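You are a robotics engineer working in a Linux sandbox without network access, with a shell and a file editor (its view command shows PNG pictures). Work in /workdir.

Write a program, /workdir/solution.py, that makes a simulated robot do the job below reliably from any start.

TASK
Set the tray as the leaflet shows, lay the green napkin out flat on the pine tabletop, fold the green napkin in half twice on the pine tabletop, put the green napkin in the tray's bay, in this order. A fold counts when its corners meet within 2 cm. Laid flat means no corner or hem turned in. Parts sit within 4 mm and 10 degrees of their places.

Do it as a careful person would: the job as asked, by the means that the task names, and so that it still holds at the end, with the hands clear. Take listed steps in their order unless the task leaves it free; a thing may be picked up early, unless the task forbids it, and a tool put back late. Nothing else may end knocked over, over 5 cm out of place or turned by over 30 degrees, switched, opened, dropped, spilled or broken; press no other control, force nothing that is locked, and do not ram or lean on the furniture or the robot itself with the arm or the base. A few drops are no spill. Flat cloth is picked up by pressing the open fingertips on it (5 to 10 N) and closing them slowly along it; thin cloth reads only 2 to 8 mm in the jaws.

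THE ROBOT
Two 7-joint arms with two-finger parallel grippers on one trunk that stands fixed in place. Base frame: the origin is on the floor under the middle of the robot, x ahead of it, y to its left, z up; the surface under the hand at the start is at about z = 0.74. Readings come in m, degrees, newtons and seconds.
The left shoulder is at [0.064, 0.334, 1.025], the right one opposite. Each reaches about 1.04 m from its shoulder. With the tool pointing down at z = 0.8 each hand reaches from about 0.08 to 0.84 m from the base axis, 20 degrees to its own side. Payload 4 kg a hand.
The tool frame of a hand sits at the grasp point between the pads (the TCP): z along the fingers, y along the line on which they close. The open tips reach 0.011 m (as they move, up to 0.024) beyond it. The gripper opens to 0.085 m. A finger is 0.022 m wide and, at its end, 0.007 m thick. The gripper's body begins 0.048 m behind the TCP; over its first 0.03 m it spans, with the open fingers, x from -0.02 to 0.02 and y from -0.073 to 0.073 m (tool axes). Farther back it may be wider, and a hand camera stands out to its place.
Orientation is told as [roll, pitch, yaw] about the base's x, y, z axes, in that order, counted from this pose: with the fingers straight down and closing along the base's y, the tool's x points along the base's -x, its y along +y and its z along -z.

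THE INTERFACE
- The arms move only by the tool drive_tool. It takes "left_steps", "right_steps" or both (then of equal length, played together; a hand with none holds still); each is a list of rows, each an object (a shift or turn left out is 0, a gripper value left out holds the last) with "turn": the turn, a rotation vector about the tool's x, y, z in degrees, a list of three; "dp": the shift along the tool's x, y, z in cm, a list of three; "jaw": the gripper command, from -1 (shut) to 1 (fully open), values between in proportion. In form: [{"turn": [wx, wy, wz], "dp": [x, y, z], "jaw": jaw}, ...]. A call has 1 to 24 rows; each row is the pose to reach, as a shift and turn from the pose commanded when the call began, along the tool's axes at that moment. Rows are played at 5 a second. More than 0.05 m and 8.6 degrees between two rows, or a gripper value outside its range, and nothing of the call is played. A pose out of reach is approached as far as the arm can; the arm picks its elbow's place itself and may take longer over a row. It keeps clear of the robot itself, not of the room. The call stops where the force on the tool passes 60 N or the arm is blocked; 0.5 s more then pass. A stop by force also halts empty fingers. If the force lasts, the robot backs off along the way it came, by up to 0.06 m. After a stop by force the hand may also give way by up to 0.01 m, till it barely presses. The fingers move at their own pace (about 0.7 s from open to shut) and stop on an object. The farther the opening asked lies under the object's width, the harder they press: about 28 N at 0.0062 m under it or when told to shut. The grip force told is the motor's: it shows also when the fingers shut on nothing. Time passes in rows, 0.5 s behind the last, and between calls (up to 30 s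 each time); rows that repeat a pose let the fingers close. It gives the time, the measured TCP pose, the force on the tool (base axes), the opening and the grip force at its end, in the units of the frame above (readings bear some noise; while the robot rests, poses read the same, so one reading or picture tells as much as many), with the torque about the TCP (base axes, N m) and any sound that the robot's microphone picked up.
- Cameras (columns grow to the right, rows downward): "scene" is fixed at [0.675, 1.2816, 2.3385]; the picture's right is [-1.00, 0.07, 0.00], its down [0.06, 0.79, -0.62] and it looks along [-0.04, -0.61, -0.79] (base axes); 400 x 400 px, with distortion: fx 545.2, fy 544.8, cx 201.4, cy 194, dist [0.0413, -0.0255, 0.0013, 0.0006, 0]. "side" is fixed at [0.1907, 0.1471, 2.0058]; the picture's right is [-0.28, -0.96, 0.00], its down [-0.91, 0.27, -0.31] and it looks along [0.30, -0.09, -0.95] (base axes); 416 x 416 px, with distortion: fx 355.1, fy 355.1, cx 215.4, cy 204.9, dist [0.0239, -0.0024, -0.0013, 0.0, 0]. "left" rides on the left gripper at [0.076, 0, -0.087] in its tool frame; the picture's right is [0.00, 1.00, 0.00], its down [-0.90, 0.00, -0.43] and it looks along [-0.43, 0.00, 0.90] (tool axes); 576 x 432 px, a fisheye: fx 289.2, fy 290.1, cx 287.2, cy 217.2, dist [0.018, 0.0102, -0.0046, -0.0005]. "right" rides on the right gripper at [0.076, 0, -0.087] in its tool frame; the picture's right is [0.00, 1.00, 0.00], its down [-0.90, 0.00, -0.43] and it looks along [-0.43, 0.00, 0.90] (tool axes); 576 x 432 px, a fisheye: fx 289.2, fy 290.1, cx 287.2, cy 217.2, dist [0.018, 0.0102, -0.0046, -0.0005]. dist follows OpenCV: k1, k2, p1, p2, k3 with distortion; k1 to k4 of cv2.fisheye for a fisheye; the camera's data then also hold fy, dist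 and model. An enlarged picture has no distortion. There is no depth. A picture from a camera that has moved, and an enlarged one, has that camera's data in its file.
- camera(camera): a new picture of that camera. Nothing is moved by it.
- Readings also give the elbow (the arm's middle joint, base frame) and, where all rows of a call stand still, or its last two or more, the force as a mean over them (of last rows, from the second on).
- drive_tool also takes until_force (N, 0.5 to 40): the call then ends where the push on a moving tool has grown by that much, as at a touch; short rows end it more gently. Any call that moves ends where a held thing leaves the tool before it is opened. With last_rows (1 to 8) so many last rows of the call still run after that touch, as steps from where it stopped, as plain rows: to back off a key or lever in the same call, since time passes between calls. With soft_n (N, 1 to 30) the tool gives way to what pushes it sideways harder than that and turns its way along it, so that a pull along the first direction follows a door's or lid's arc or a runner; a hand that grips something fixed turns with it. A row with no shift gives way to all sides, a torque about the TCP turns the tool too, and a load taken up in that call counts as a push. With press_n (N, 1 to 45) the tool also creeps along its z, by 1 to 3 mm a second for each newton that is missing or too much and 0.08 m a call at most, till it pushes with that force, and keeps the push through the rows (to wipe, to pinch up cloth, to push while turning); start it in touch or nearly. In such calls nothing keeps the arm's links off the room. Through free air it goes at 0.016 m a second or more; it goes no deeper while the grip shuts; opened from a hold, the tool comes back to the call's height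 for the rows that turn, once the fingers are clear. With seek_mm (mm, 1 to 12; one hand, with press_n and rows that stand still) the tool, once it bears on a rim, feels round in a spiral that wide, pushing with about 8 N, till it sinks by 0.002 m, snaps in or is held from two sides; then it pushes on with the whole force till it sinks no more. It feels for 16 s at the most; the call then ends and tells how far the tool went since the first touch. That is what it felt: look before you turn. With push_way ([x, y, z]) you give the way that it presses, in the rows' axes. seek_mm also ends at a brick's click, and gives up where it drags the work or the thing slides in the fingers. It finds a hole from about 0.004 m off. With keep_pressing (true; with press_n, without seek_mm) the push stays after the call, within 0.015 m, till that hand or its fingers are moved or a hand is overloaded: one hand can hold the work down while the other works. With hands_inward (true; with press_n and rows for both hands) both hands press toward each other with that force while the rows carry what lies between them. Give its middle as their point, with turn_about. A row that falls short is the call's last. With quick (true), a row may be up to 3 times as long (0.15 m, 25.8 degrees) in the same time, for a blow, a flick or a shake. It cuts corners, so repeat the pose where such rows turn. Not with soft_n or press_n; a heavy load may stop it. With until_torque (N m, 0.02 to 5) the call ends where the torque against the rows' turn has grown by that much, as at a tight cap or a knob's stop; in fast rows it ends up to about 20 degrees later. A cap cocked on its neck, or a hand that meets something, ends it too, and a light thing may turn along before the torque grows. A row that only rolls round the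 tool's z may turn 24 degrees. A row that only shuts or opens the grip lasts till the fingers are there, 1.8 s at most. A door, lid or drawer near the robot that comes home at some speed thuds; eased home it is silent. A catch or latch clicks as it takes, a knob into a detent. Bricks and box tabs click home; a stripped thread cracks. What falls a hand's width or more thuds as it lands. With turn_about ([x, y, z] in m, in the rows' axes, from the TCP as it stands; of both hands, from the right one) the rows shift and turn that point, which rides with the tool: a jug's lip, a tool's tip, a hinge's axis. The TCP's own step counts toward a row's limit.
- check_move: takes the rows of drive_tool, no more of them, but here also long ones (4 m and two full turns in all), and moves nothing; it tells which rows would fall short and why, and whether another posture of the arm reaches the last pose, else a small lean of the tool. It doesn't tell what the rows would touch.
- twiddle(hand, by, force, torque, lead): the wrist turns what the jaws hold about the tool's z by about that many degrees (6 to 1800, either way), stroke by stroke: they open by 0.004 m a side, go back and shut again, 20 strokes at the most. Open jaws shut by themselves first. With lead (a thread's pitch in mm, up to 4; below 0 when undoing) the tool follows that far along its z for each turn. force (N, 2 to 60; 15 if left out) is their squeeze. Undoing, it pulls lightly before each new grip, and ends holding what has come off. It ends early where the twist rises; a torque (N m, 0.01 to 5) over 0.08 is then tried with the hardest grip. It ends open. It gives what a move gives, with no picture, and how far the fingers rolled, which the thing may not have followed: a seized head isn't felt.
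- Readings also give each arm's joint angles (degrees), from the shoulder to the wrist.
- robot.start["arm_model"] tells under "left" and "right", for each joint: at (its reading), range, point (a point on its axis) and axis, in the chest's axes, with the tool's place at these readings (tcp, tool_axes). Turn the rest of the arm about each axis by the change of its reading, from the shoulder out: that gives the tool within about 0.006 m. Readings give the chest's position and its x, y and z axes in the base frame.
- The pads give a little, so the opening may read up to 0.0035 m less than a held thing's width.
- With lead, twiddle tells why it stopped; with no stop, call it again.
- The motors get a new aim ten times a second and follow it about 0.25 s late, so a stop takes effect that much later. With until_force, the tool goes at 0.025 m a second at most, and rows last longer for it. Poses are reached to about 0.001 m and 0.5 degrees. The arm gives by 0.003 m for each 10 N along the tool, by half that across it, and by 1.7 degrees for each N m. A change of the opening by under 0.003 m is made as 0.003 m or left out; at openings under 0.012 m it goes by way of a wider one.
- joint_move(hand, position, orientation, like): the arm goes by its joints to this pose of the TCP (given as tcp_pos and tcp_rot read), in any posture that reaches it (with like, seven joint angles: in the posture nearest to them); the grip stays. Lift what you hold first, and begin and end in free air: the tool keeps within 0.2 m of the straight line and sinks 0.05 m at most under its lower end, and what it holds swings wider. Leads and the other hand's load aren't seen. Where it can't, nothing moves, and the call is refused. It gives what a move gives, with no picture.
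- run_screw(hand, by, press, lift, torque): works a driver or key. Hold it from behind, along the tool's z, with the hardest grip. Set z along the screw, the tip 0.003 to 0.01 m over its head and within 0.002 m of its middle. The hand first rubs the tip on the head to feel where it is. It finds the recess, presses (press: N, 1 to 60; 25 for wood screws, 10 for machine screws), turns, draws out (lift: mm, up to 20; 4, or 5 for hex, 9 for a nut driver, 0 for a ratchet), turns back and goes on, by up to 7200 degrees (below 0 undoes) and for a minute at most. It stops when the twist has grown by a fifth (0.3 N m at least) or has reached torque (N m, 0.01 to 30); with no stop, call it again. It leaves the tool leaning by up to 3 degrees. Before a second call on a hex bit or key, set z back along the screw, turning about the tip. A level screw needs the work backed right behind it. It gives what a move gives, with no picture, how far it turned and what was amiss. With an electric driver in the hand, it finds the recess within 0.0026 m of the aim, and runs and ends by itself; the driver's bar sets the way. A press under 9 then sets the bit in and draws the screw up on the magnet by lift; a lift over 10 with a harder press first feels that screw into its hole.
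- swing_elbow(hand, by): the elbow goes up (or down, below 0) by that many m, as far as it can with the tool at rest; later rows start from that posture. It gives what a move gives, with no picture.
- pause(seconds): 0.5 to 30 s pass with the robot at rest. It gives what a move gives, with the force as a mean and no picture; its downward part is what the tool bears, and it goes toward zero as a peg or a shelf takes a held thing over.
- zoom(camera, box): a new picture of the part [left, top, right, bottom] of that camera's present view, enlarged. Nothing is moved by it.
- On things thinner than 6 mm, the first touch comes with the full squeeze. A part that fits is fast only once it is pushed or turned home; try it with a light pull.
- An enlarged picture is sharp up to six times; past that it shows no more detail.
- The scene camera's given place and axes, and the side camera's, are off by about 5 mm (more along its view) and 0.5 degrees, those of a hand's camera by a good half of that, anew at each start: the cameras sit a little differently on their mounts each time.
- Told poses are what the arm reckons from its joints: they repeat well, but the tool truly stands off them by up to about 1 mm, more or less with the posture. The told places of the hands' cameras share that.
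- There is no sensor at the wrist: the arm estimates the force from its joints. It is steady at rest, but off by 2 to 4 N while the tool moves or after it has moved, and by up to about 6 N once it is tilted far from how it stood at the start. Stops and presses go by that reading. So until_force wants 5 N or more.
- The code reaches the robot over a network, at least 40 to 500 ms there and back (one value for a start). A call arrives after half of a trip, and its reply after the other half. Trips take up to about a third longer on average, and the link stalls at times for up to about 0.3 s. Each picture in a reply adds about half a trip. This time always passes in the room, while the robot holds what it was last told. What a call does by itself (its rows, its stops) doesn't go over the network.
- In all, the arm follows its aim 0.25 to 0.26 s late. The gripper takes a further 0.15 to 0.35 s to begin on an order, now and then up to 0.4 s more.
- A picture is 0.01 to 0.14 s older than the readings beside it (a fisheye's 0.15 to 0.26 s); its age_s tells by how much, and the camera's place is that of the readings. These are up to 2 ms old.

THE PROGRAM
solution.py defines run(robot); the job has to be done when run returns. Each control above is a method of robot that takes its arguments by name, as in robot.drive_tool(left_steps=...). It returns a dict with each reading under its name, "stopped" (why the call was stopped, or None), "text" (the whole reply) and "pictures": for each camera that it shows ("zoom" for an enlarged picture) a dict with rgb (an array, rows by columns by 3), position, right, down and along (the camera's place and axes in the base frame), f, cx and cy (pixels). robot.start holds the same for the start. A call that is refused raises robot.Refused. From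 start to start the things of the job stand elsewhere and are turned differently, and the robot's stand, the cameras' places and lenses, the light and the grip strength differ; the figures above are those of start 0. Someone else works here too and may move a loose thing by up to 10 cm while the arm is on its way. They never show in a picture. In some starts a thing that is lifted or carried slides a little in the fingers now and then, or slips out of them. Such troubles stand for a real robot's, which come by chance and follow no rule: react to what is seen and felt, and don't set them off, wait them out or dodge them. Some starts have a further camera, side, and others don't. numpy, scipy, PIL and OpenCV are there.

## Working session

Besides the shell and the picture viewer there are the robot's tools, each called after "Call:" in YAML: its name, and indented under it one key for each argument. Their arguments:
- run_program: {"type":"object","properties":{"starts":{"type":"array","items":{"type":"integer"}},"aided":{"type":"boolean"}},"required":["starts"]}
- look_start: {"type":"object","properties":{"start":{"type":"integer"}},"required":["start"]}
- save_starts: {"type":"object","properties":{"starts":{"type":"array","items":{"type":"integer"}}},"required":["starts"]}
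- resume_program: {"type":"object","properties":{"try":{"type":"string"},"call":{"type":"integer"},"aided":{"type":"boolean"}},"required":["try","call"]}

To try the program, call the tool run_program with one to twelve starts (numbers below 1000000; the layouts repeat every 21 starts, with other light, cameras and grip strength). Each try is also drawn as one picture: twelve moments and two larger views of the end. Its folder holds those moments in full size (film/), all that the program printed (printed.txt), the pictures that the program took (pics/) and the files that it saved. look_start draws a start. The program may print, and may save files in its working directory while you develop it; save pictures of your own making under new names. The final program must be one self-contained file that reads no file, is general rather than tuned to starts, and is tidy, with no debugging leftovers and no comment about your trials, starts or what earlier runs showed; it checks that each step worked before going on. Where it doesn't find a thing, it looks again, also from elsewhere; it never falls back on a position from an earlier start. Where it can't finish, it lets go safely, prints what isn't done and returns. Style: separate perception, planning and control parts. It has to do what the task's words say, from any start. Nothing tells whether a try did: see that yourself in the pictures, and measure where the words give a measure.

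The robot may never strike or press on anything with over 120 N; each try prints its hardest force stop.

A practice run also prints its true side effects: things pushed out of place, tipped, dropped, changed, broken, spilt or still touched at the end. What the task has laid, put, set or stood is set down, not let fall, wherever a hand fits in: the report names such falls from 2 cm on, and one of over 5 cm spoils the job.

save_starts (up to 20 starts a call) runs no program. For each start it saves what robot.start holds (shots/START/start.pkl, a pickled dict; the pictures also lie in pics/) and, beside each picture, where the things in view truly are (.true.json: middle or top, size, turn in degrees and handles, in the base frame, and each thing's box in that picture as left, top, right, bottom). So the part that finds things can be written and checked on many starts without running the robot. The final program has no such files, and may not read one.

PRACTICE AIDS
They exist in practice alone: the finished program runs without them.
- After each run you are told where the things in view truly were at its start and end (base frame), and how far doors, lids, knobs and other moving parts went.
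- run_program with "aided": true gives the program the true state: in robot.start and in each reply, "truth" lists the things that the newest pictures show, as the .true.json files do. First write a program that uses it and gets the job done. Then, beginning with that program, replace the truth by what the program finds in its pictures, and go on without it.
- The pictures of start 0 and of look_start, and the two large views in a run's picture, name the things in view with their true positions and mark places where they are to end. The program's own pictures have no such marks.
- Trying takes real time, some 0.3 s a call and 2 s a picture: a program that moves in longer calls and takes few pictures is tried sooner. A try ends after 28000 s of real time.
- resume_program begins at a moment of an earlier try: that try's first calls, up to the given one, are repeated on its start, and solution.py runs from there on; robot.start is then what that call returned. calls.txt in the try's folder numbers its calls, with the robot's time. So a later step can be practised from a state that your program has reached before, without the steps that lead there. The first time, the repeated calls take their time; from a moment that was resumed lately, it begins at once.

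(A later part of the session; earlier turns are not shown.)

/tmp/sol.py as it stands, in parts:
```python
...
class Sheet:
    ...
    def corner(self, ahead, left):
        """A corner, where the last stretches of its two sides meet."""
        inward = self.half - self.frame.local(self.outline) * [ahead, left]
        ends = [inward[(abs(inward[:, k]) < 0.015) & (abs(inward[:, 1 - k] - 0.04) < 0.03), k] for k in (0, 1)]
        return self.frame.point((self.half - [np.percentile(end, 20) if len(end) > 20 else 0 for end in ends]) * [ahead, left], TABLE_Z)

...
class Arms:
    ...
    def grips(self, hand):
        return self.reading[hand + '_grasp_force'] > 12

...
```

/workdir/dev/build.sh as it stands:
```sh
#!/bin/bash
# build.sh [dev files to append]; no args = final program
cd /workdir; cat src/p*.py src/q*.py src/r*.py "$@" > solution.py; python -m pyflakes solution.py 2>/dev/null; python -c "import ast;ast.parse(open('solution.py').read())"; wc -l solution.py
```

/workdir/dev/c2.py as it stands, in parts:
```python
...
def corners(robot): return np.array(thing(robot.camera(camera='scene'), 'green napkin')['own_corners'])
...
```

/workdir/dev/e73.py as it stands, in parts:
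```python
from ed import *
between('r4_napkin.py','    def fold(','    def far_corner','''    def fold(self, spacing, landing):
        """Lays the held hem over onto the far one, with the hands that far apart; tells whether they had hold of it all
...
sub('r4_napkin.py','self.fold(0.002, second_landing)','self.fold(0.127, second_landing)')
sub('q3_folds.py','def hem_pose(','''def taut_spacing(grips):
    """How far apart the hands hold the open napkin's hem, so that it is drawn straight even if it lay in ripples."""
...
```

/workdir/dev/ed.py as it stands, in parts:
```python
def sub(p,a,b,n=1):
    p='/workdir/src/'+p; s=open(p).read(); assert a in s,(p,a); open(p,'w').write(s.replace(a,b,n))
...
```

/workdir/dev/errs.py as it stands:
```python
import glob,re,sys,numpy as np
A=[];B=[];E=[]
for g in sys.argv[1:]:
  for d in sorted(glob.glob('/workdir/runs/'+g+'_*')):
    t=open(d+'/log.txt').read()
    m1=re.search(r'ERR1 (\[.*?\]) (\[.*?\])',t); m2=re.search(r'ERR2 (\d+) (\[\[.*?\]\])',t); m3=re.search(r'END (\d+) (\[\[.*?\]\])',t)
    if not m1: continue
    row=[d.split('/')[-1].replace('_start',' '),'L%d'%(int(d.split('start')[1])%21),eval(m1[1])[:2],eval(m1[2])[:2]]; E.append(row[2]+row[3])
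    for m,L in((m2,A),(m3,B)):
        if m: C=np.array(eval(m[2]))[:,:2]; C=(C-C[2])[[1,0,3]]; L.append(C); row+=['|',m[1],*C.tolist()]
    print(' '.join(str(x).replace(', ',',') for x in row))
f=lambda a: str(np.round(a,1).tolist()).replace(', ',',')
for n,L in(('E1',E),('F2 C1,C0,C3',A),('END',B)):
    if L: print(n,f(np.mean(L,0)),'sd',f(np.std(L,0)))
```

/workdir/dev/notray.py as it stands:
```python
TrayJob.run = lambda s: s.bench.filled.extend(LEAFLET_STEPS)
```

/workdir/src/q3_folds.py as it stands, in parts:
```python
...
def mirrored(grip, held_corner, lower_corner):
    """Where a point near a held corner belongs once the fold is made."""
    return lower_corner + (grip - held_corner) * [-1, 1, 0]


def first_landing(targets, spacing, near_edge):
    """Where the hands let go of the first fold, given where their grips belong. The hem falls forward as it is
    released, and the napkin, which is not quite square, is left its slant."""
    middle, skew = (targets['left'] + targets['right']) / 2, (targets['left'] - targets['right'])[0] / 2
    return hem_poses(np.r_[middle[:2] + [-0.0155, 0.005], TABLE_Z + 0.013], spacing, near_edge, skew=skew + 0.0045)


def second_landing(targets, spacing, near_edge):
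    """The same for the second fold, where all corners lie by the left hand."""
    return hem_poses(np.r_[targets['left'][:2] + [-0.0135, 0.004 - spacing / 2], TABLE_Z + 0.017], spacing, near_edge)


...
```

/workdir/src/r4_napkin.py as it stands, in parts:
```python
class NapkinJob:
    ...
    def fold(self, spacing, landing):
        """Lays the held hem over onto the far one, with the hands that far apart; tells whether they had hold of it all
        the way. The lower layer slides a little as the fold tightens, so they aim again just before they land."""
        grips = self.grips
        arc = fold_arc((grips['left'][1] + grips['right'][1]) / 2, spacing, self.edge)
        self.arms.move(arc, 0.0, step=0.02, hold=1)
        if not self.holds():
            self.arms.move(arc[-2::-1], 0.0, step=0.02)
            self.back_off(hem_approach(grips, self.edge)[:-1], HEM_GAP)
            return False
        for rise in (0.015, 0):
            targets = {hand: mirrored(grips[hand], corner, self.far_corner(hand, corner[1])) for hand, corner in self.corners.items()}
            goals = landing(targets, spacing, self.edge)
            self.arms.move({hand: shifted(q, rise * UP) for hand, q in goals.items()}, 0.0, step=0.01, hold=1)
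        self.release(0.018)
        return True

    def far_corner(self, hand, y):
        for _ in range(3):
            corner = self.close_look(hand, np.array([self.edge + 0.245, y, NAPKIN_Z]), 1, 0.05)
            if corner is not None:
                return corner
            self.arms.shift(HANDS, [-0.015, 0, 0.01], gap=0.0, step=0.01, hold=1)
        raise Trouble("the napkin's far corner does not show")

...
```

```bash
cd /workdir/dev; python errs.py 048; python t76.py 048
```

```text
048 2205 L0 [-10,-3] [2,-7] | 17 [-7,-2] [5,10] [-3,-5] | 14 [6,-3] [1,8] [10,-3]
048 2206 L1 [-9,-3] [-1,-7] | 17 [-7,1] [6,4] [-4,-10] | 14 [1,-7] [1,6] [9,-6]
048 2208 L3 [-11,0] [1,-7] | 15 [-7,0] [6,7] [-1,-6] | 13 [4,-5] [1,8] [8,-2]
048 2209 L4 [-11,3] [-1,-3] | 17 [-4,0] [10,2] [7,-13] | 15 [1,-3] [-1,9] [10,9]
048 2212 L7 [-5,2] [0,-3] | 15 [-6,0] [8,6] [5,-3] | 12 [-1,-4] [0,8] [-1,4]
048 2213 L8 [-13,-6] [2,-4] | 18 [-5,-2] [7,9] [-2,-6] | 16 [3,-5] [-2,7] [10,-3]
048 2215 L10 [-6,-2] [-3,-7] | 13 [-7,4] [6,4] [-3,-4] | 16 [-2,-9] [1,7] [8,-7]
048 2217 L12 [-7,-3] [2,-9] | 22 [-9,-3] [12,4] [1,-9] | 23 [6,-12] [0,11] [11,-3]
048 2219 L14 [-7,-4] [-4,-10] | 16 [-9,5] [5,10] [-5,-3] | 15 [1,-7] [0,6] [8,-6]
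048 2220 L15 [-8,3] [-1,-6] | 17 [-7,1] [6,1] [5,-11] | 14 [-1,-7] [0,7] [8,4]
048 2221 L16 [-8,1] [-2,-5] | 20 [-7,3] [11,0] [4,-14] | 17 [-2,-6] [-4,11] [10,3]
048 2223 L18 [-7,0] [-2,-6] | 13 [-6,2] [0,4] [-6,-9] | 13 [0,-5] [-1,1] [8,-8]
E1 [-8.5,-1.0,-0.6,-6.2] sd [2.3,2.8,1.9,2.1]
F2 C1,C0,C3 [[-6.8,0.8],[6.8,5.1],[-0.2,-7.8]] sd [[1.4,2.3],[3.1,3.2],[4.2,3.6]]
END [[1.3,-6.1],[-0.3,7.4],[8.2,-1.5]] sd [[2.7,2.5],[1.4,2.5],[3.0,5.1]]
2205 [-5  2  4  3  4  3  0 -1  0 26  4  4  4]
2206 [-5  4  6 -3  3 -2  0 -1 -1 27  2  4 -4]
2208 [-4  1  6 -1  5 -1  0 -2  1 28  2  6  0]
2209 [-5  1  4  0  1  1  0  0  0 34 -2 10 -6]
2212 [-5 -2  7 -2  4  0  0  0  0 32  0 10  1]
2213 [-4  0  7 -2  5 -2  0  0 -1 24  4  5  2]
2215 [-3  5  2  0  1  0  0 -3  0 29  4  5 -2]
2217 [-5 -1  9 -1  5  0  0 -1  0 28  0 11 -1]
2219 [-5 -2  5 -1  5 -2  0  0  0 28 -1  4  1]
2220 [-3  4  3  1  2  1  0  0  0 32  0  9 -6]
2221 [-4  2  4 -2  4 -3  0 -4  1 30  0 11 -8]
2223 [-8  1  3 -1  3 -2  1 -2  1 30  2  0 -3]
F2: near perc, far perc1, far perc2, farmove a b c, fall xy, centring
[-4.7  1.2  4.9 -0.9  3.5 -0.7  0.3 -1.3  0.2 29.2  1.2  6.7 -1.7]
[1.1 2.4 2.  1.5 1.5 1.6 0.3 1.2 0.7 2.6 2.  3.3 3.5]
F1: L perc1 perc2, R perc1 perc2, C3 move a, b, C2 move a, b
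[ 0.7 -0.9  0.5 -0.4  4.3 -0.2  3.3 -0.5  0.1 -0.1 -0.8 -1.2  0.1  0.  -0.7  0.7]
[1.4 1.2 1.  1.4 1.  0.9 2.  2.3 0.3 0.3 1.1 1.4 0.3 0.  0.7 0.7]
```

```bash
cd /workdir/dev; python - <<'E'
from ed import *
sub('r4_napkin.py','''        for rise in (0.015, 0):
            targets = {hand: mirrored(grips[hand], corner, self.far_corner(hand, corner[1])) for hand, corner in self.corners.items()}
            goals = landing(targets, spacing, self.edge)
''','''        targets = {hand: mirrored(grips[hand], corner, self.far_corner(hand, corner[1])) for hand, corner in self.corners.items()}
        goals = landing(targets, spacing, self.edge)
        for rise in (0.015, 0):
''')
sub('r4_napkin.py','''The lower layer slides a little as the fold tightens, so they aim again just before they land.''','''They come straight down at the end, or the upper layer would push the lower one along.''')
sub('q3_folds.py','[-0.0155, 0.005]','[-0.021, 0.005]')
sub('q3_folds.py','skew + 0.0045','skew + 0.005')
sub('q3_folds.py','[-0.0135, 0.004 - spacing / 2]','[-0.021, 0.003 - spacing / 2]')
E
cd ..; dev/build.sh dev/dbg.py dev/cl.py dev/notray.py; python dev/mock.py dbg.py cl.py notray.py 2>&1 | tail -3; grep -n "def fold(" -A18 src/r4_napkin.py
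```

```text
2109 solution.py
second_fold k9 E228 | S [210, 373] 0 [350, 175] rag 0 ov [-35, -35] E171 | S [158, 373] 0 [350, 175] rag 0 ov [17, 17] cnr -17 F 0 0 hem [2.0, 2.0]  cnr 245 J 53 -20 76 E346 | S [160, 373] 0 [175, 175] rag 0 ov [-73, -73] t108 n87
put_in_bay k15 E196 | S [150, 373] 0 [175, 175] rag 0 ov [-62, -62] E159 | S [70, 373] 0 [175, 175] rag 0 ov [17, 17] cnr -17 F 0 0 hem [2.0, 2.0]  J 53 -20 76 t165 n128
end t 165.90000000000003 cpu 5 elbow y -0.249
168:    def fold(self, spacing, landing):
169-        """Lays the held hem over onto the far one, with the hands that far apart; tells whether they had hold of it all
170-        the way. They come straight down at the end, or the upper layer would push the lower one along."""
171-        grips = self.grips
172-        arc = fold_arc((grips['left'][1] + grips['right'][1]) / 2, spacing, self.edge)
173-        self.arms.move(arc, 0.0, step=0.02, hold=1)
174-        if not self.holds():
175-            self.arms.move(arc[-2::-1], 0.0, step=0.02)
176-            self.back_off(hem_approach(grips, self.edge)[:-1], HEM_GAP)
177-            return False
178-        targets = {hand: mirrored(grips[hand], corner, self.far_corner(hand, corner[1])) for hand, corner in self.corners.items()}
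179-        goals = landing(targets, spacing, self.edge)
180-        for rise in (0.015, 0):
181-            self.arms.move({hand: shifted(q, rise * UP) for hand, q in goals.items()}, 0.0, step=0.01, hold=1)
182-        self.release(0.018)
183-        return True
184-
185-    def far_corner(self, hand, y):
186-        for _ in range(3):
```

```bash
cd /workdir; dev/build.sh dev/dbg.py dev/cl.py; python dev/mock.py dbg.py cl.py notray.py 2>&1 | tail -1; tail -3 solution.py | cut -c1-150
```

```text
2108 solution.py
end t 165.90000000000003 cpu 7 elbow y -0.249
    y = (SPY.arms.pose('left')[1]+SPY.arms.pose('right')[1])/2; q = _fl(targets, spacing, near_edge)
    note('FL dy', mm((targets['left'][1]+targets['right'][1])/2-y, 1), 'sk', mm((targets['left']-targets['right'])[0]/2, 1), 'cy', mm((q['left'][1]+q[
hook(NapkinJob, 'release', None, lambda s, g: peek(s, 'pre') is None)
```

Call:
run_program:
  starts: [2228,2231,2232,2233,2235,2237,2238,2239,2242,2243,2245,2246]
  aided: true

```text
start 2228: the program ran to its end; ended at 273 s after 168 calls; force stops 0; side effects: none; picture: runs/049_start2228/film.png
truly, at the start (base frame, m): copper cup middle [0.647, -0.184, 0.76], turned 45.0 degrees; copper cup middle [0.679, -0.368, 0.76], turned 62.0 degrees; salt shaker middle [0.57, -0.277, 0.769], turned -19.0 degrees; pepper shaker middle [0.683, -0.275, 0.769], turned 87.0 degrees; mini white pumpkin middle [0.494, -0.308, 0.76], turned -145.0 degrees; mini orange pumpkin middle [0.513, -0.183, 0.761], turned -105.0 degrees; thanks card middle [0.868, -0.248, 0.776], turned -101.0 degrees; votive candle middle [0.728, -0.221, 0.774], turned -90.0 degrees; votive candle middle [0.491, -0.39, 0.774], turned -114.0 degrees; green napkin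 middle [0.645, 0.318, 0.74], its own corners [[0.477, 0.512, 0.741], [0.455, 0.16, 0.741], [0.805, 0.132, 0.741], [0.827, 0.484, 0.741]], 100% lying open; pine tabletop top [0.74, 0.15, 0.74], turned -90.0 degrees; tray's bay top [0.584, -0.02, 0.748], turned -90.0 degrees; guest tray middle [0.645, -0.02, 0.753], turned -90.0 degrees
truly, at the end (base frame, m): copper cup middle [0.783, 0.054, 0.776], turned 5.0 degrees; copper cup middle [0.783, -0.094, 0.776], turned 62.0 degrees; salt shaker middle [0.57, -0.277, 0.769], turned -19.0 degrees; pepper shaker middle [0.683, -0.275, 0.769], turned 87.0 degrees; mini white pumpkin middle [0.494, -0.308, 0.76], turned -145.0 degrees; mini orange pumpkin middle [0.513, -0.183, 0.761], turned -105.0 degrees; thanks card middle [0.868, -0.248, 0.776], turned -101.0 degrees; votive candle middle [0.728, -0.221, 0.774], turned -90.0 degrees; votive candle middle [0.491, -0.39, 0.774], turned -114.0 degrees; green napkin middle [0.645, 0.318, 0.74], its own corners [[0.477, 0.512, 0.741], [0.455, 0.16, 0.741], [0.805, 0.132, 0.741], [0.827, 0.484, 0.741]], 100% lying open; pine tabletop top [0.74, 0.15, 0.74], turned -90.0 degrees; tray's bay top [0.584, -0.02, 0.748], turned -90.0 degrees

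start 2231: the program ran to its end; ended at 761 s after 335 calls; force stops 0; side effects: none; picture: runs/049_start2231/film.png
truly, at the start (base frame, m): copper cup middle [0.712, -0.355, 0.76], turned -81.0 degrees; copper cup middle [0.793, -0.421, 0.76], turned 95.0 degrees; salt shaker middle [0.677, -0.426, 0.769], turned -126.0 degrees; pepper shaker middle [0.543, -0.456, 0.769], turned -40.0 degrees; mini white pumpkin middle [0.515, -0.228, 0.76], turned 24.0 degrees; mini orange pumpkin middle [0.641, -0.225, 0.761], turned -86.0 degrees; thanks card middle [0.873, -0.305, 0.776], turned -56.0 degrees; votive candle middle [0.583, -0.39, 0.774], turned -141.0 degrees; votive candle middle [0.726, -0.225, 0.774], turned -30.0 degrees; green napkin middle [0.58, 0.286, 0.739], its own corners [[0.398, 0.392, 0.675], [0.472, 0.062, 0.741], [0.802, 0.182, 0.741], [0.675, 0.512, 0.741]], 100% lying open; pine tabletop top [0.74, 0.1, 0.74], turned -90.0 degrees; tray's bay top [0.584, -0.07, 0.748], turned -90.0 degrees; guest tray middle [0.645, -0.07, 0.753], turned -90.0 degrees
truly, at the end (base frame, m): copper cup middle [0.783, 0.005, 0.776], turned -81.0 degrees; copper cup middle [0.782, -0.144, 0.776], turned 95.0 degrees; salt shaker middle [0.725, 0.011, 0.785], turned -136.0 degrees; pepper shaker middle [0.725, -0.15, 0.785], turned -41.0 degrees; mini white pumpkin middle [0.724, -0.043, 0.776], turned -88.0 degrees; mini orange pumpkin middle [0.724, -0.098, 0.777], turned -90.0 degrees; thanks card middle [0.788, -0.07, 0.786], turned -90.0 degrees; votive candle middle [0.783, 0.005, 0.794], turned -141.0 degrees; votive candle middle [0.782, -0.143, 0.794], turned -30.0 degrees; green napkin middle [0.584, -0.073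, 0.754], its own corners [[0.502, -0.032, 0.762], [0.505, 0.0, 0.752], [0.499, 0.004, 0.751], [0.507, -0.049, 0.761]], 25% lying open; pine tabletop top [0.74, 0.1, 0.74], turned -90.0 degrees; tray's bay top [0.584, -0.07, 0.748], turned -90.0 degrees; guest tray middle [0.645, -0.07, 0.753], turned -90.0 degrees; tray leaflet middle [0.949, 0.05, 0.873], turned -90.0 degrees; card block middle [0.873, -0.305, 0.748], turned -56.0 degrees

start 2232: the program ran to its end; ended at 650 s after 352 calls; force stops 0; side effects: none; picture: runs/049_start2232/film.png
truly, at the start (base frame, m): copper cup middle [0.66, -0.411, 0.76], turned -131.0 degrees; copper cup middle [0.553, -0.497, 0.76], turned 47.0 degrees; salt shaker middle [0.793, -0.544, 0.769], turned 108.0 degrees; pepper shaker middle [0.464, -0.417, 0.769], turned -148.0 degrees; mini white pumpkin middle [0.59, -0.368, 0.76], turned -173.0 degrees; mini orange pumpkin middle [0.424, -0.343, 0.761], turned -82.0 degrees; thanks card middle [0.772, -0.424, 0.776], turned -93.0 degrees; votive candle middle [0.665, -0.321, 0.774], turned 179.0 degrees; votive candle middle [0.652, -0.487, 0.774], turned 19.0 degrees; green napkin middle [0.556, 0.203, 0.74], its own corners [[0.462, 0.442, 0.741], [0.347, 0.117, 0.703], [0.645, -0.026, 0.741], [0.782, 0.299, 0.741]], 100% lying open; pine tabletop top [0.69, 0.0, 0.74], turned -90.0 degrees; tray's bay top [0.534, -0.17, 0.748], turned -90.0 degrees; guest tray middle [0.595, -0.17, 0.753], turned -90.0 degrees; card block middle [0.772, -0.424, 0.748], turned -93.0 degrees
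truly, at the end (base frame, m): copper cup middle [0.734, -0.244, 0.776], turned -151.0 degrees; copper cup middle [0.733, -0.097, 0.776], turned 46.0 degrees; salt shaker middle [0.675, -0.09, 0.785], turned 108.0 degrees; pepper shaker middle [0.675, -0.25, 0.785], turned -148.0 degrees; mini white pumpkin middle [0.676, -0.144, 0.776], turned -90.0 degrees; mini orange pumpkin middle [0.674, -0.197, 0.777], turned -91.0 degrees; thanks card middle [0.737, -0.17, 0.786], turned -90.0 degrees; votive candle middle [0.734, -0.244, 0.794], turned 177.0 degrees; votive candle middle [0.733, -0.097, 0.794], turned 19.0 degrees; green napkin middle [0.529, -0.175, 0.752], its own corners [[0.442, -0.104, 0.752], [0.449, -0.104, 0.75], [0.436, -0.1, 0.749], [0.445, -0.106, 0.753]], 27% lying open; pine tabletop top [0.69, 0.0, 0.74], turned -90.0 degrees; tray's bay top [0.534, -0.17, 0.748], turned -90.0 degrees; guest tray middle [0.595, -0.17, 0.753], turned -90.0 degrees; tray leaflet middle [0.899, -0.05, 0.873], turned -90.0 degrees

start 2233: the program ran to its end; ended at 692 s after 364 calls; force stops 0; side effects: none; picture: runs/049_start2233/film.png
truly, at the start (base frame, m): copper cup middle [0.383, -0.336, 0.76], turned -115.0 degrees; copper cup middle [0.587, -0.254, 0.76], turned 168.0 degrees; salt shaker middle [0.516, -0.291, 0.769], turned 90.0 degrees; pepper shaker middle [0.454, -0.352, 0.769], turned -86.0 degrees; mini white pumpkin middle [0.367, -0.241, 0.76], turned 33.0 degrees; mini orange pumpkin middle [0.459, -0.267, 0.761], turned -92.0 degrees; thanks card middle [0.703, -0.28, 0.776], turned -91.0 degrees; votive candle middle [0.804, -0.21, 0.774], turned 124.0 degrees; votive candle middle [0.613, -0.352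, 0.774], turned 24.0 degrees; green napkin middle [0.524, 0.246, 0.74], its own corners [[0.307, 0.384, 0.741], [0.387, 0.04, 0.748], [0.73, 0.113, 0.741], [0.65, 0.457, 0.741]], 100% lying open; pine tabletop top [0.64, 0.1, 0.74], turned -90.0 degrees; tray's bay top [0.484, -0.07, 0.748], turned -90.0 degrees; guest tray middle [0.545, -0.07, 0.753], turned -90.0 degrees; card block middle [0.703, -0.28, 0.748], turned -91.0 degrees; tray leaflet middle [0.849, 0.05, 0.873], turned -90.0 degrees
truly, at the end (base frame, m): copper cup middle [0.687, 0.004, 0.776], turned -46.0 degrees; copper cup middle [0.684, -0.144, 0.776], turned 167.0 degrees; salt shaker middle [0.63, 0.012, 0.785], turned 89.0 degrees; pepper shaker middle [0.626, -0.148, 0.785], turned -88.0 degrees; mini white pumpkin middle [0.629, -0.042, 0.776], turned -90.0 degrees; mini orange pumpkin middle [0.626, -0.096, 0.777], turned -92.0 degrees; thanks card middle [0.69, -0.07, 0.786], turned -91.0 degrees; votive candle middle [0.684, -0.145, 0.794], turned 162.0 degrees; votive candle middle [0.687, 0.003, 0.794], turned 23.0 degrees; green napkin middle [0.496, -0.067, 0.753], its own corners [[0.406, 0.008, 0.751], [0.416, 0.009, 0.75], [0.406, 0.012, 0.749], [0.415, 0.002, 0.753]], 26% lying open; pine tabletop top [0.64, 0.1, 0.74], turned -90.0 degrees; tray's bay top [0.487, -0.064, 0.748], turned -92.0 degrees; guest tray middle [0.548, -0.066, 0.753], turned -92.0 degrees; card block middle [0.703, -0.28, 0.748], turned -91.0 degrees; tray leaflet middle [0.849, 0.05, 0.873], turned -90.0 degrees

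start 2235: the program ran to its end; ended at 676 s after 331 calls; force stops 0; side effects: none; picture: runs/049_start2235/film.png
truly, at the start (base frame, m): copper cup middle [0.536, -0.495, 0.76], turned -11.0 degrees; copper cup middle [0.706, -0.47, 0.76], turned -20.0 degrees; salt shaker middle [0.562, -0.399, 0.769], turned -147.0 degrees; pepper shaker middle [0.397, -0.317, 0.769], turned 173.0 degrees; mini white pumpkin middle [0.475, -0.363, 0.76], turned 77.0 degrees; mini orange pumpkin middle [0.459, -0.294, 0.761], turned -85.0 degrees; thanks card middle [0.721, -0.319, 0.776], turned -116.0 degrees; votive candle middle [0.447, -0.439, 0.774], turned -134.0 degrees; votive candle middle [0.53, -0.295, 0.774], turned 135.0 degrees; green napkin middle [0.527, 0.245, 0.74], its own corners [[0.425, 0.48, 0.741], [0.301, 0.151, 0.734], [0.623, 0.019, 0.741], [0.75, 0.348, 0.741]], 100% lying open; pine tabletop top [0.64, 0.05, 0.74], turned -90.0 degrees; tray's bay top [0.484, -0.12, 0.748], turned -90.0 degrees; card block middle [0.721, -0.319, 0.748], turned -116.0 degrees; guest tray middle [0.545, -0.12, 0.753], turned -90.0 degrees
truly, at the end (base frame, m): copper cup middle [0.683, -0.047, 0.776], turned -11.0 degrees; copper cup middle [0.683, -0.194, 0.776], turned -18.0 degrees; salt shaker middle [0.625, -0.04, 0.785], turned -147.0 degrees; pepper shaker middle [0.625, -0.2, 0.785], turned 171.0 degrees; mini white pumpkin middle [0.625, -0.093, 0.776], turned -89.0 degrees; mini orange pumpkin middle [0.625, -0.147, 0.777], turned -89.0 degrees; thanks card middle [0.689, -0.12, 0.786], turned -90.0 degrees; votive candle middle [0.684, -0.047, 0.794], turned -132.0 degrees; votive candle middle [0.683, -0.193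, 0.794], turned 135.0 degrees; green napkin middle [0.488, -0.12, 0.752], its own corners [[0.402, -0.043, 0.752], [0.407, -0.046, 0.75], [0.399, -0.042, 0.749], [0.403, -0.051, 0.753]], 26% lying open; pine tabletop top [0.64, 0.05, 0.74], turned -90.0 degrees; tray's bay top [0.484, -0.12, 0.748], turned -90.0 degrees; guest tray middle [0.545, -0.12, 0.753], turned -90.0 degrees; card block middle [0.72, -0.319, 0.748], turned -116.0 degrees; tray leaflet middle [0.841, 0.002, 0.873], turned -90.0 degrees

start 2237: the program ran to its end; ended at 699 s after 327 calls; force stops 0; side effects: none; picture: runs/049_start2237/film.png
truly, at the start (base frame, m): copper cup middle [0.535, -0.532, 0.76], turned -39.0 degrees; copper cup middle [0.641, -0.358, 0.76], turned -1.0 degrees; salt shaker middle [0.421, -0.343, 0.769], turned -52.0 degrees; pepper shaker middle [0.4, -0.451, 0.769], turned -128.0 degrees; mini white pumpkin middle [0.751, -0.452, 0.76], turned 46.0 degrees; mini orange pumpkin middle [0.506, -0.343, 0.761], turned -93.0 degrees; thanks card middle [0.841, -0.331, 0.776], turned -127.0 degrees; votive candle middle [0.58, -0.35, 0.774], turned -103.0 degrees; votive candle middle [0.644, -0.45, 0.774], turned 24.0 degrees; green napkin middle [0.579, 0.159, 0.74], its own corners [[0.397, 0.34, 0.741], [0.402, -0.013, 0.741], [0.752, -0.015, 0.741], [0.748, 0.338, 0.741]], 100% lying open; pine tabletop top [0.69, 0.0, 0.74], turned -90.0 degrees; tray's bay top [0.534, -0.17, 0.748], turned -90.0 degrees; guest tray middle [0.595, -0.17, 0.753], turned -90.0 degrees; tray leaflet middle [0.899, -0.05, 0.873], turned -90.0 degrees
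truly, at the end (base frame, m): copper cup middle [0.732, -0.096, 0.776], turned -39.0 degrees; copper cup middle [0.733, -0.244, 0.776], turned -2.0 degrees; salt shaker middle [0.675, -0.09, 0.785], turned -52.0 degrees; pepper shaker middle [0.675, -0.251, 0.785], turned -128.0 degrees; mini white pumpkin middle [0.675, -0.143, 0.776], turned -88.0 degrees; mini orange pumpkin middle [0.674, -0.197, 0.777], turned -91.0 degrees; thanks card middle [0.737, -0.17, 0.786], turned -90.0 degrees; votive candle middle [0.731, -0.097, 0.794], turned -102.0 degrees; votive candle middle [0.734, -0.243, 0.794], turned 24.0 degrees; green napkin middle [0.54, -0.165, 0.756], its own corners [[0.446, -0.092, 0.749], [0.461, -0.097, 0.75], [0.45, -0.094, 0.749], [0.459, -0.097, 0.753]], 25% lying open; pine tabletop top [0.69, 0.0, 0.74], turned -90.0 degrees; tray's bay top [0.534, -0.17, 0.748], turned -90.0 degrees; guest tray middle [0.595, -0.17, 0.753], turned -90.0 degrees; tray leaflet middle [0.899, -0.05, 0.873], turned -90.0 degrees

start 2238: the program ran to its end; ended at 495 s after 255 calls; force stops 0; side effects: none; picture: runs/049_start2238/film.png
truly, at the start (base frame, m): copper cup middle [0.52, -0.454, 0.76], turned -143.0 degrees; copper cup middle [0.72, -0.371, 0.76], turned -10.0 degrees; salt shaker middle [0.535, -0.534, 0.769], turned 126.0 degrees; pepper shaker middle [0.333, -0.546, 0.769], turned -28.0 degrees; mini white pumpkin middle [0.335, -0.467, 0.76], turned 98.0 degrees; mini orange pumpkin middle [0.428, -0.431, 0.761], turned -106.0 degrees; thanks card middle [0.657, -0.466, 0.776], turned -90.0 degrees; votive candle middle [0.443, -0.577, 0.774], turned 81.0 degrees; votive candle middle [0.351, -0.399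, 0.774], turned 75.0 degrees; green napkin middle [0.473, 0.181, 0.74], its own corners [[0.312, 0.381, 0.741], [0.277, 0.03, 0.741], [0.625, -0.012, 0.741], [0.661, 0.339, 0.741]], 100% lying open; pine tabletop top [0.59, -0.05, 0.74], turned -90.0 degrees; tray's bay top [0.434, -0.22, 0.748], turned -90.0 degrees; guest tray middle [0.495, -0.22, 0.753], turned -90.0 degrees; card block middle [0.657, -0.466, 0.748], turned -90.0 degrees
truly, at the end (base frame, m): copper cup middle [0.633, -0.146, 0.776], turned -143.0 degrees; copper cup middle [0.633, -0.294, 0.776], turned -9.0 degrees; salt shaker middle [0.575, -0.14, 0.785], turned 126.0 degrees; pepper shaker middle [0.576, -0.301, 0.785], turned -28.0 degrees; mini white pumpkin middle [0.575, -0.193, 0.776], turned -90.0 degrees; mini orange pumpkin middle [0.575, -0.247, 0.777], turned -90.0 degrees; thanks card middle [0.637, -0.22, 0.786], turned -89.0 degrees; votive candle middle [0.633, -0.294, 0.794], turned 81.0 degrees; votive candle middle [0.633, -0.147, 0.794], turned 75.0 degrees; green napkin middle [0.474, 0.35, 0.74], its own corners [[0.287, 0.527, 0.741], [0.301, 0.174, 0.741], [0.652, 0.181, 0.741], [0.635, 0.534, 0.741]], 100% lying open; pine tabletop top [0.59, -0.05, 0.74], turned -90.0 degrees; tray's bay top [0.434, -0.22, 0.748], turned -90.0 degrees; guest tray middle [0.495, -0.22, 0.753], turned -90.0 degrees; tray leaflet middle [0.799, -0.1, 0.873], turned -90.0 degrees

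start 2239: the program ran to its end; ended at 667 s after 326 calls; force stops 0; side effects: none; picture: runs/049_start2239/film.png
truly, at the start (base frame, m): copper cup middle [0.784, -0.321, 0.76], turned -102.0 degrees; copper cup middle [0.621, -0.323, 0.76], turned -176.0 degrees; salt shaker middle [0.567, -0.222, 0.769], turned -25.0 degrees; pepper shaker middle [0.4, -0.276, 0.769], turned -156.0 degrees; mini white pumpkin middle [0.394, -0.371, 0.76], turned 72.0 degrees; mini orange pumpkin middle [0.468, -0.265, 0.761], turned -83.0 degrees; thanks card middle [0.784, -0.198, 0.776], turned -126.0 degrees; votive candle middle [0.537, -0.283, 0.774], turned -179.0 degrees; votive candle middle [0.698, -0.379, 0.774], turned -86.0 degrees; green napkin middle [0.503, 0.274, 0.74], its own corners [[0.378, 0.499, 0.741], [0.296, 0.158, 0.717], [0.621, 0.059, 0.741], [0.715, 0.399, 0.741]], 100% lying open; pine tabletop top [0.64, 0.1, 0.74], turned -90.0 degrees; tray's bay top [0.484, -0.07, 0.748], turned -90.0 degrees; guest tray middle [0.545, -0.07, 0.753], turned -90.0 degrees; card block middle [0.784, -0.198, 0.748], turned -126.0 degrees
truly, at the end (base frame, m): copper cup middle [0.684, -0.144, 0.776], turned -101.0 degrees; copper cup middle [0.683, 0.003, 0.776], turned -176.0 degrees; salt shaker middle [0.625, 0.01, 0.785], turned -24.0 degrees; pepper shaker middle [0.625, -0.15, 0.785], turned -156.0 degrees; mini white pumpkin middle [0.625, -0.043, 0.776], turned -90.0 degrees; mini orange pumpkin middle [0.625, -0.098, 0.777], turned -91.0 degrees; thanks card middle [0.687, -0.07, 0.786], turned -90.0 degrees; votive candle middle [0.682, 0.002, 0.794], turned -178.0 degrees; votive candle middle [0.684, -0.143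, 0.794], turned -85.0 degrees; green napkin middle [0.484, -0.074, 0.752], its own corners [[0.401, 0.005, 0.753], [0.4, -0.001, 0.752], [0.395, 0.003, 0.752], [0.402, -0.009, 0.753]], 26% lying open; pine tabletop top [0.64, 0.1, 0.74], turned -90.0 degrees; tray's bay top [0.484, -0.07, 0.748], turned -90.0 degrees; guest tray middle [0.545, -0.07, 0.753], turned -90.0 degrees; card block middle [0.784, -0.198, 0.748], turned -126.0 degrees

start 2242: the program ran to its end; ended at 634 s after 327 calls; force stops 0; side effects: none; picture: runs/049_start2242/film.png
truly, at the start (base frame, m): copper cup middle [0.711, -0.301, 0.76], turned -128.0 degrees; copper cup middle [0.346, -0.412, 0.76], turned -74.0 degrees; salt shaker middle [0.569, -0.274, 0.769], turned 119.0 degrees; pepper shaker middle [0.33, -0.316, 0.769], turned 64.0 degrees; mini white pumpkin middle [0.612, -0.423, 0.76], turned -25.0 degrees; mini orange pumpkin middle [0.409, -0.23, 0.761], turned -112.0 degrees; thanks card middle [0.646, -0.284, 0.776], turned -90.0 degrees; votive candle middle [0.466, -0.306, 0.774], turned 120.0 degrees; votive candle middle [0.453, -0.43, 0.774], turned 77.0 degrees; green napkin middle [0.483, 0.231, 0.741], its own corners [[0.341, 0.444, 0.741], [0.275, 0.097, 0.741], [0.617, 0.045, 0.77], [0.684, 0.372, 0.741]], 100% lying open; pine tabletop top [0.59, 0.1, 0.74], turned -90.0 degrees; tray's bay top [0.434, -0.07, 0.748], turned -90.0 degrees; guest tray middle [0.495, -0.07, 0.753], turned -90.0 degrees; tray leaflet middle [0.799, 0.05, 0.873], turned -90.0 degrees; card block middle [0.646, -0.284, 0.748], turned -90.0 degrees
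truly, at the end (base frame, m): copper cup middle [0.633, -0.144, 0.776], turned -134.0 degrees; copper cup middle [0.633, 0.004, 0.776], turned -74.0 degrees; salt shaker middle [0.576, 0.01, 0.785], turned 119.0 degrees; pepper shaker middle [0.576, -0.151, 0.785], turned 64.0 degrees; mini white pumpkin middle [0.575, -0.043, 0.776], turned -88.0 degrees; mini orange pumpkin middle [0.574, -0.098, 0.777], turned -90.0 degrees; thanks card middle [0.639, -0.07, 0.786], turned -90.0 degrees; votive candle middle [0.634, -0.144, 0.794], turned 120.0 degrees; votive candle middle [0.634, 0.004, 0.794], turned 77.0 degrees; green napkin middle [0.439, -0.072, 0.755], its own corners [[0.356, 0.003, 0.751], [0.365, 0.004, 0.75], [0.349, 0.004, 0.752], [0.354, -0.022, 0.753]], 25% lying open; pine tabletop top [0.59, 0.1, 0.74], turned -90.0 degrees; tray's bay top [0.434, -0.07, 0.748], turned -90.0 degrees; guest tray middle [0.495, -0.07, 0.753], turned -90.0 degrees; card block middle [0.645, -0.284, 0.748], turned -90.0 degrees; tray leaflet middle [0.799, 0.05, 0.873], turned -90.0 degrees

start 2243: the program ran to its end; ended at 645 s after 350 calls; force stops 0; side effects: none; picture: runs/049_start2243/film.png
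truly, at the start (base frame, m): copper cup middle [0.58, -0.318, 0.76], turned -48.0 degrees; copper cup middle [0.535, -0.409, 0.76], turned 91.0 degrees; salt shaker middle [0.496, -0.314, 0.769], turned -69.0 degrees; pepper shaker middle [0.403, -0.427, 0.769], turned 131.0 degrees; mini white pumpkin middle [0.777, -0.303, 0.76], turned 150.0 degrees; mini orange pumpkin middle [0.569, -0.244, 0.761], turned -74.0 degrees; thanks card middle [0.696, -0.289, 0.776], turned -114.0 degrees; votive candle middle [0.864, -0.252, 0.774], turned -70.0 degrees; votive candle middle [0.394, -0.341, 0.774], turned 41.0 degrees; green napkin middle [0.487, 0.292, 0.74], its own corners [[0.295, 0.435, 0.707], [0.344, 0.089, 0.741], [0.689, 0.152, 0.741], [0.62, 0.498, 0.741]], 100% lying open; pine tabletop top [0.64, 0.1, 0.74], turned -90.0 degrees; tray's bay top [0.484, -0.07, 0.748], turned -90.0 degrees; guest tray middle [0.545, -0.07, 0.753], turned -90.0 degrees; card block middle [0.696, -0.289, 0.748], turned -114.0 degrees
truly, at the end (base frame, m): copper cup middle [0.683, -0.145, 0.776], turned -47.0 degrees; copper cup middle [0.683, 0.005, 0.776], turned 91.0 degrees; salt shaker middle [0.626, 0.011, 0.785], turned -69.0 degrees; pepper shaker middle [0.626, -0.151, 0.785], turned 131.0 degrees; mini white pumpkin middle [0.624, -0.043, 0.776], turned -90.0 degrees; mini orange pumpkin middle [0.625, -0.098, 0.777], turned -90.0 degrees; thanks card middle [0.687, -0.07, 0.786], turned -90.0 degrees; votive candle middle [0.683, -0.145, 0.794], turned -70.0 degrees; votive candle middle [0.684, 0.005, 0.794], turned -9.0 degrees; green napkin middle [0.49, -0.069, 0.752], its own corners [[0.398, 0.006, 0.752], [0.4, -0.002, 0.751], [0.397, 0.004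, 0.75], [0.408, 0.001, 0.755]], 26% lying open; pine tabletop top [0.64, 0.1, 0.74], turned -90.0 degrees; tray's bay top [0.484, -0.07, 0.748], turned -90.0 degrees; guest tray middle [0.545, -0.07, 0.753], turned -90.0 degrees; card block middle [0.695, -0.289, 0.748], turned -114.0 degrees; tray leaflet middle [0.849, 0.05, 0.873], turned -90.0 degrees

start 2245: the program ran to its end; ended at 903 s after 466 calls; force stops 0; side effects: none; picture: runs/049_start2245/film.png
truly, at the start (base frame, m): copper cup middle [0.791, -0.226, 0.76], turned 154.0 degrees; copper cup middle [0.557, -0.357, 0.76], turned -96.0 degrees; salt shaker middle [0.382, -0.438, 0.769], turned -52.0 degrees; pepper shaker middle [0.405, -0.257, 0.769], turned 165.0 degrees; mini white pumpkin middle [0.456, -0.379, 0.76], turned -69.0 degrees; mini orange pumpkin middle [0.474, -0.301, 0.761], turned -79.0 degrees; thanks card middle [0.688, -0.255, 0.776], turned -51.0 degrees; votive candle middle [0.389, -0.314, 0.774], turned -90.0 degrees; votive candle middle [0.75, -0.395, 0.774], turned -143.0 degrees; green napkin middle [0.547, 0.24, 0.741], its own corners [[0.432, 0.469, 0.741], [0.324, 0.133, 0.741], [0.654, 0.045, 0.777], [0.764, 0.355, 0.741]], 100% lying open; pine tabletop top [0.64, 0.1, 0.74], turned -90.0 degrees; tray's bay top [0.484, -0.07, 0.748], turned -90.0 degrees; guest tray middle [0.545, -0.07, 0.753], turned -90.0 degrees; card block middle [0.688, -0.255, 0.748], turned -51.0 degrees; tray leaflet middle [0.842, 0.037, 0.873], turned -91.0 degrees
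truly, at the end (base frame, m): copper cup middle [0.683, -0.143, 0.776], turned 130.0 degrees; copper cup middle [0.683, 0.004, 0.776], turned -97.0 degrees; salt shaker middle [0.625, 0.01, 0.785], turned -52.0 degrees; pepper shaker middle [0.625, -0.15, 0.785], turned 165.0 degrees; mini white pumpkin middle [0.626, -0.043, 0.776], turned -89.0 degrees; mini orange pumpkin middle [0.625, -0.098, 0.777], turned -90.0 degrees; thanks card middle [0.687, -0.07, 0.786], turned -90.0 degrees; votive candle middle [0.683, 0.004, 0.794], turned -141.0 degrees; votive candle middle [0.684, -0.143, 0.794], turned -144.0 degrees; green napkin middle [0.489, -0.071, 0.752], its own corners [[0.402, 0.002, 0.752], [0.409, 0.002, 0.75], [0.396, 0.005, 0.75], [0.406, -0.004, 0.752]], 26% lying open; pine tabletop top [0.64, 0.1, 0.74], turned -90.0 degrees; tray's bay top [0.484, -0.07, 0.748], turned -90.0 degrees; guest tray middle [0.545, -0.07, 0.753], turned -90.0 degrees; card block middle [0.688, -0.254, 0.748], turned -51.0 degrees; tray leaflet middle [0.842, 0.037, 0.873], turned -91.0 degrees

start 2246: the program ran to its end; ended at 674 s after 333 calls; force stops 0; side effects: none; picture: runs/049_start2246/film.png
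truly, at the start (base frame, m): copper cup middle [0.573, -0.331, 0.76], turned 1.0 degrees; copper cup middle [0.757, -0.292, 0.76], turned -137.0 degrees; salt shaker middle [0.609, -0.273, 0.769], turned -99.0 degrees; pepper shaker middle [0.381, -0.467, 0.769], turned -22.0 degrees; mini white pumpkin middle [0.546, -0.429, 0.76], turned 47.0 degrees; mini orange pumpkin middle [0.444, -0.281, 0.761], turned -120.0 degrees; thanks card middle [0.668, -0.37, 0.776], turned -96.0 degrees; votive candle middle [0.453, -0.359, 0.774], turned 74.0 degrees; votive candle middle [0.379, -0.393, 0.774], turned -136.0 degrees; green napkin middle [0.499, 0.214, 0.74], its own corners [[0.297, 0.371, 0.735], [0.344, 0.021, 0.741], [0.692, 0.062, 0.741], [0.644, 0.412, 0.741]], 100% lying open; pine tabletop top [0.64, 0.05, 0.74], turned -90.0 degrees; tray's bay top [0.484, -0.12, 0.748], turned -90.0 degrees; card block middle [0.668, -0.37, 0.748], turned -96.0 degrees; guest tray middle [0.545, -0.12, 0.753], turned -90.0 degrees; tray leaflet middle [0.84, 0.008, 0.873], turned -89.0 degrees
truly, at the end (base frame, m): copper cup middle [0.683, -0.046, 0.776], turned 1.0 degrees; copper cup middle [0.683, -0.193, 0.776], turned -142.0 degrees; salt shaker middle [0.625, -0.04, 0.785], turned -98.0 degrees; pepper shaker middle [0.625, -0.201, 0.785], turned -22.0 degrees; mini white pumpkin middle [0.626, -0.093, 0.776], turned -89.0 degrees; mini orange pumpkin middle [0.625, -0.147, 0.777], turned -90.0 degrees; thanks card middle [0.687, -0.12, 0.786], turned -89.0 degrees; votive candle middle [0.683, -0.192, 0.794], turned 74.0 degrees; votive candle middle [0.683, -0.046, 0.794], turned -136.0 degrees; green napkin middle [0.488, -0.122, 0.752], its own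 corners [[0.398, -0.044, 0.752], [0.406, -0.046, 0.75], [0.396, -0.045, 0.75], [0.407, -0.051, 0.753]], 27% lying open; pine tabletop top [0.64, 0.05, 0.74], turned -90.0 degrees; tray's bay top [0.484, -0.12, 0.748], turned -90.0 degrees; guest tray middle [0.545, -0.12, 0.753], turned -90.0 degrees; card block middle [0.668, -0.369, 0.748], turned -96.0 degrees; tray leaflet middle [0.84, 0.008, 0.873], turned -89.0 degrees
```

```bash
cd /workdir; python dev/errs.py 049; for s in 2228 2238; do echo "== $s"; cat runs/049_start$s/printed.txt | tail -5; cat runs/049_start$s/log.txt | cut -c1-900 | tail -12; done
```

```text
049 2231 L5 [-11,0] [2,-7] | 50 [-6,-3] [-37,-5] [-41,-13] | 55 [6,-4] [3,-36] [8,-53]
049 2232 L6 [-1,4] [8,-6] | 9 [-7,-6] [-3,2] [-3,-4] | 14 [13,-4] [6,-4] [9,-6]
049 2233 L7 [-3,-1] [8,-7] | 13 [-8,-6] [-6,6] [-9,-3] | 14 [10,-3] [0,-4] [9,-10]
049 2235 L9 [-4,2] [8,-5] | 13 [-6,-8] [-2,5] [-7,-5] | 11 [8,-4] [3,0] [4,-8]
049 2237 L11 [-9,-1] [7,-6] | 16 [-6,-8] [3,5] [-3,-9] | 16 [11,-3] [-4,2] [9,-3]
049 2239 L13 [0,-1] [2,-7] | 11 [-7,-1] [-3,1] [-10,-4] | 14 [5,-4] [6,3] [7,-11]
049 2242 L16 [-2,0] [8,-7] | 14 [-8,-7] [-3,3] [-13,1] | 28 [16,0] [7,-1] [5,-26]
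049 2243 L17 [-5,0] [1,-8] | 14 [-8,-1] [1,1] [-4,-12] | 12 [3,-6] [1,2] [11,-3]
049 2245 L19 [-1,1] [10,-6] | 12 [-7,-9] [-6,1] [-8,-8] | 14 [13,-3] [6,-3] [10,-9]
049 2246 L20 [-11,2] [7,-5] | 17 [-5,-7] [-2,1] [-6,-15] | 13 [10,-1] [2,1] [11,-6]
E1 [-4.7,0.6,6.1,-6.4] sd [4.0,1.6,3.0,0.9]
F2 C1,C0,C3 [[-6.8,-5.6],[-5.8,2.0],[-10.4,-7.2]] sd [[1.0,2.8],[10.7,3.0],[10.6,4.8]]
END [[9.5,-3.2],[3.0,-4.0],[8.3,-13.5]] sd [[3.8,1.6],[3.3,10.9],[2.2,14.6]]
== 2228
start 2228 tray [645, -19] 0.1 leaf [204, -86] edges [-226, -430] [-3, -3, -6, -12, 1, 1] [2, 0, -4, -2, 1, 1]
E53 coppcup k7 search3 thanc10,coppc9,coppc9,pepps10,salts9,votic9,oranp7,votic7,whitp9 look 0.93 [0, 0, 0] E25 E2 E21 g70/-28/-40  gap 0.0456  h39/50/50 T [-0.1, -0.1] 0.1 aim [0.3, 0.9] 0.0 1.0 [-1, 0, 0] z7.1 z9.7 T [-0.9, -0.6] 0.0 aim [0.0, 0.0] 0.0 0.89 [-1, 0, 0] z0.2 T [-0.1, 0.4] -0.3 seen 0.94 [0, 1] 0 set [0, 0, 0] OK t102 n57
coppcup k15 E40 look 0.96 [-1, 0, 0] g10/-10/0  gap 0.0456  h24/32/50 T [0.0, -0.2] -0.4 aim [-0.0, 1.1] 0.0 0.98 [0, 1, 0] z0.1 T [-0.1, 0.4] -0.1 seen 1.0 [0, 0] 0 set [-1, 1, 0] OK t135 n76
votican k19 search1 oranp6,pepps10,salts9,votic6,whitp9,votic7,thanc10 search1 oranp6,pepps10,salts9,votic6,whitp9,votic7,thanc10 search1 oranp7,pepps10,salts9,votic6,whitp9,votic7,thanc10 E48 TROUBLE the votive candle did not show in a close look votican k30 search1 oranp6,pepps10,salts8,votic6,whitp9,votic7,thanc10 search1 oranp7,pepps10,salts9,votic6,whitp9,votic7,thanc10 E55 search1 oranp7,pepps10,salts8,votic6,whitp9,votic7,thanc10 E36 search1 oranp7,pepps10,salts8,votic6,whitp9,votic7,thanc10 TROUBLE the votive candle did not show in a close look votican k42 search1 oranp6,pepps10,salts8,votic6,whitp9,votic7,thanc10 E39 search1 oranp6,pepps10,salts8,votic6,whitp9,votic7,thanc10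 search1 oranp7,pepps10,salts8,votic6,whitp9,votic7,thanc10 E43 search1 oranp6,pepps10,salts9,votic6,whitp9,votic7,thanc10 TROUBLE the votive candle did not show in a close look
PRINT Stopped because the votive candle did not show in a close look. Not done: setting the tray, laying the napkin flat, the first fold, the second fold, putting the napkin in the bay.
end t 272.5 cpu 37 elbow y -0.367
== 2238
E65 E96 E32 coppcup k7 E138 search3 coppc7,thanc10,coppc7,oranp6,salts8,votic10,pepps10,votic10,whitp9 look 1.0 [0, -1, 0] g0/0/0  gap 0.0456  h24/43/50 T [-1.1, 0.0] 0.3 aim [-0.1, 0.4] 0.0 0.99 [-1, 0, -1] z-0.1 T [0.2, -0.2] -0.1 seen 1.0 [0, 0] 0 set [0, -1, 0] OK t96 n46
coppcup k14 look 0.96 [0, -1, 0] g-70/0/0  gap 0.046  h24/42/50 T [-0.0, 0.8] 0.2 aim [0.2, 0.4] 0.0 0.95 [0, 0, 1] z0.2 T [0.2, -1.6] -0.1 seen 1.0 [0, 0] 0 set [0, -1, 0] OK t129 n64
votican k18 look 1.0 [0, 0, 0] g0/0/0  gap 0.0356  h24/50/81 T [-0.3, -0.3] -0.1 aim [-0.8, 0.3] 0.0 1.0 [-1, -1, 1] z0.3 T [0.4, 1.0] 0.1 seen 1.0 [1, -1] 0 set [0, 0, 0] OK t162 n82
votican k22 look 1.0 [-1, 0, 0] g0/0/0  gap 0.0356  h24/39/81 T [-0.3, 0.1] 0.0 aim [-0.9, 0.2] 0.0 1.0 [-1, 0, 0] z0.0 T [0.5, -0.1] -0.1 seen 0.83 [1, 0] 0 set [0, -1, 0] OK t196 n100
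thancar k26 look 1.0 [0, -1, 0, -1] g0/0/0  gap 0.058  h40/47/52 T [-0.6, 0.3] 0.0 aim [-0.1, -0.4] -0.6 1.0 [-1, -1, 0, -1] z0.4 T [0.4, -0.3] -0.1 seen 1.0 [0, 0] 1 set [0, -1, 0, -1] OK t225 n117
whitpum k30 look 0.83 [0, -1, 0, 0] g-150/0/171  gap 0.0384  h24/36/50 E43 T [0.4, 0.2] 0.0 aim [-0.2, 0.6] 0.0 0.94 [-1, -1, 0, 1] z-0.2 T [0.4, -0.0] 0.1 seen 0.91 [0, 0] -2 set [0, -1, 0, 0] OK t269 n139
oranpum k35 look 0.81 [-1, 0, 0, 0] g-60/0/16  gap 0.0372  h24/39/50 T [-0.2, -0.1] -0.2 aim [0.9, 0.1] 0.0 0.85 [1, 0, 1, 0] z0.4 T [0.5, -0.2] -0.2 seen 0.83 [-2, -1] 0 set [0, -1, 0, 0] OK t301 n157
saltsha k40 look 0.99 [-1, 0, 0] g-50/0/0  gap 0.0316  h24/40/50 T [0.1, -0.1] 0.2 aim [0.0, 0.4] 0.0 0.94 [0, 1, 1] z0.1 T [-0.2, 0.1] -0.1 seen 1.0 [0, -1] 0 set [0, 0, 0] OK t336 n175
peppsha k44 look 0.94 [-1, -1, 0] E76 g50/-10/0  gap 0.0312  h24/31/50 T [-0.6, -0.3] -0.1 aim [-0.4, 0.1] 0.0 1.0 [-1, -2, 0] z0.2 T [-0.2, 0.5] -0.0 seen 1.0 [1, 0] 0 set [-2, -1, 0] OK t372 n194
lay_flat k48 | S [207, 180] -7.8 [351, 348] rag 15 ov [-45, -5] | S [183, 349] -1.0 [349, 348] rag 14 ov [1, -2] | S [206, 351] -0.8 [349, 347] rag 33 ov [-20, -27] | S [185, 350] 0.8 [350, 347] rag 33 ov [4, -8] | S [209, 351] -0.5 [350, 347] rag 32 ov [-23, -29] | S [188, 348] 0.0 [350, 348] rag 33 ov [1, -10] | S [208, 348] 0.2 [350, 347] rag 33 ov [-19, -29] TROUBLE the napkin does not lie flat
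PRINT Stopped because the napkin does not lie flat. Not done: laying the napkin flat, the first fold, the second fold, putting the napkin in the bay.
end t 495.0 cpu 32 elbow y -0.5529
```

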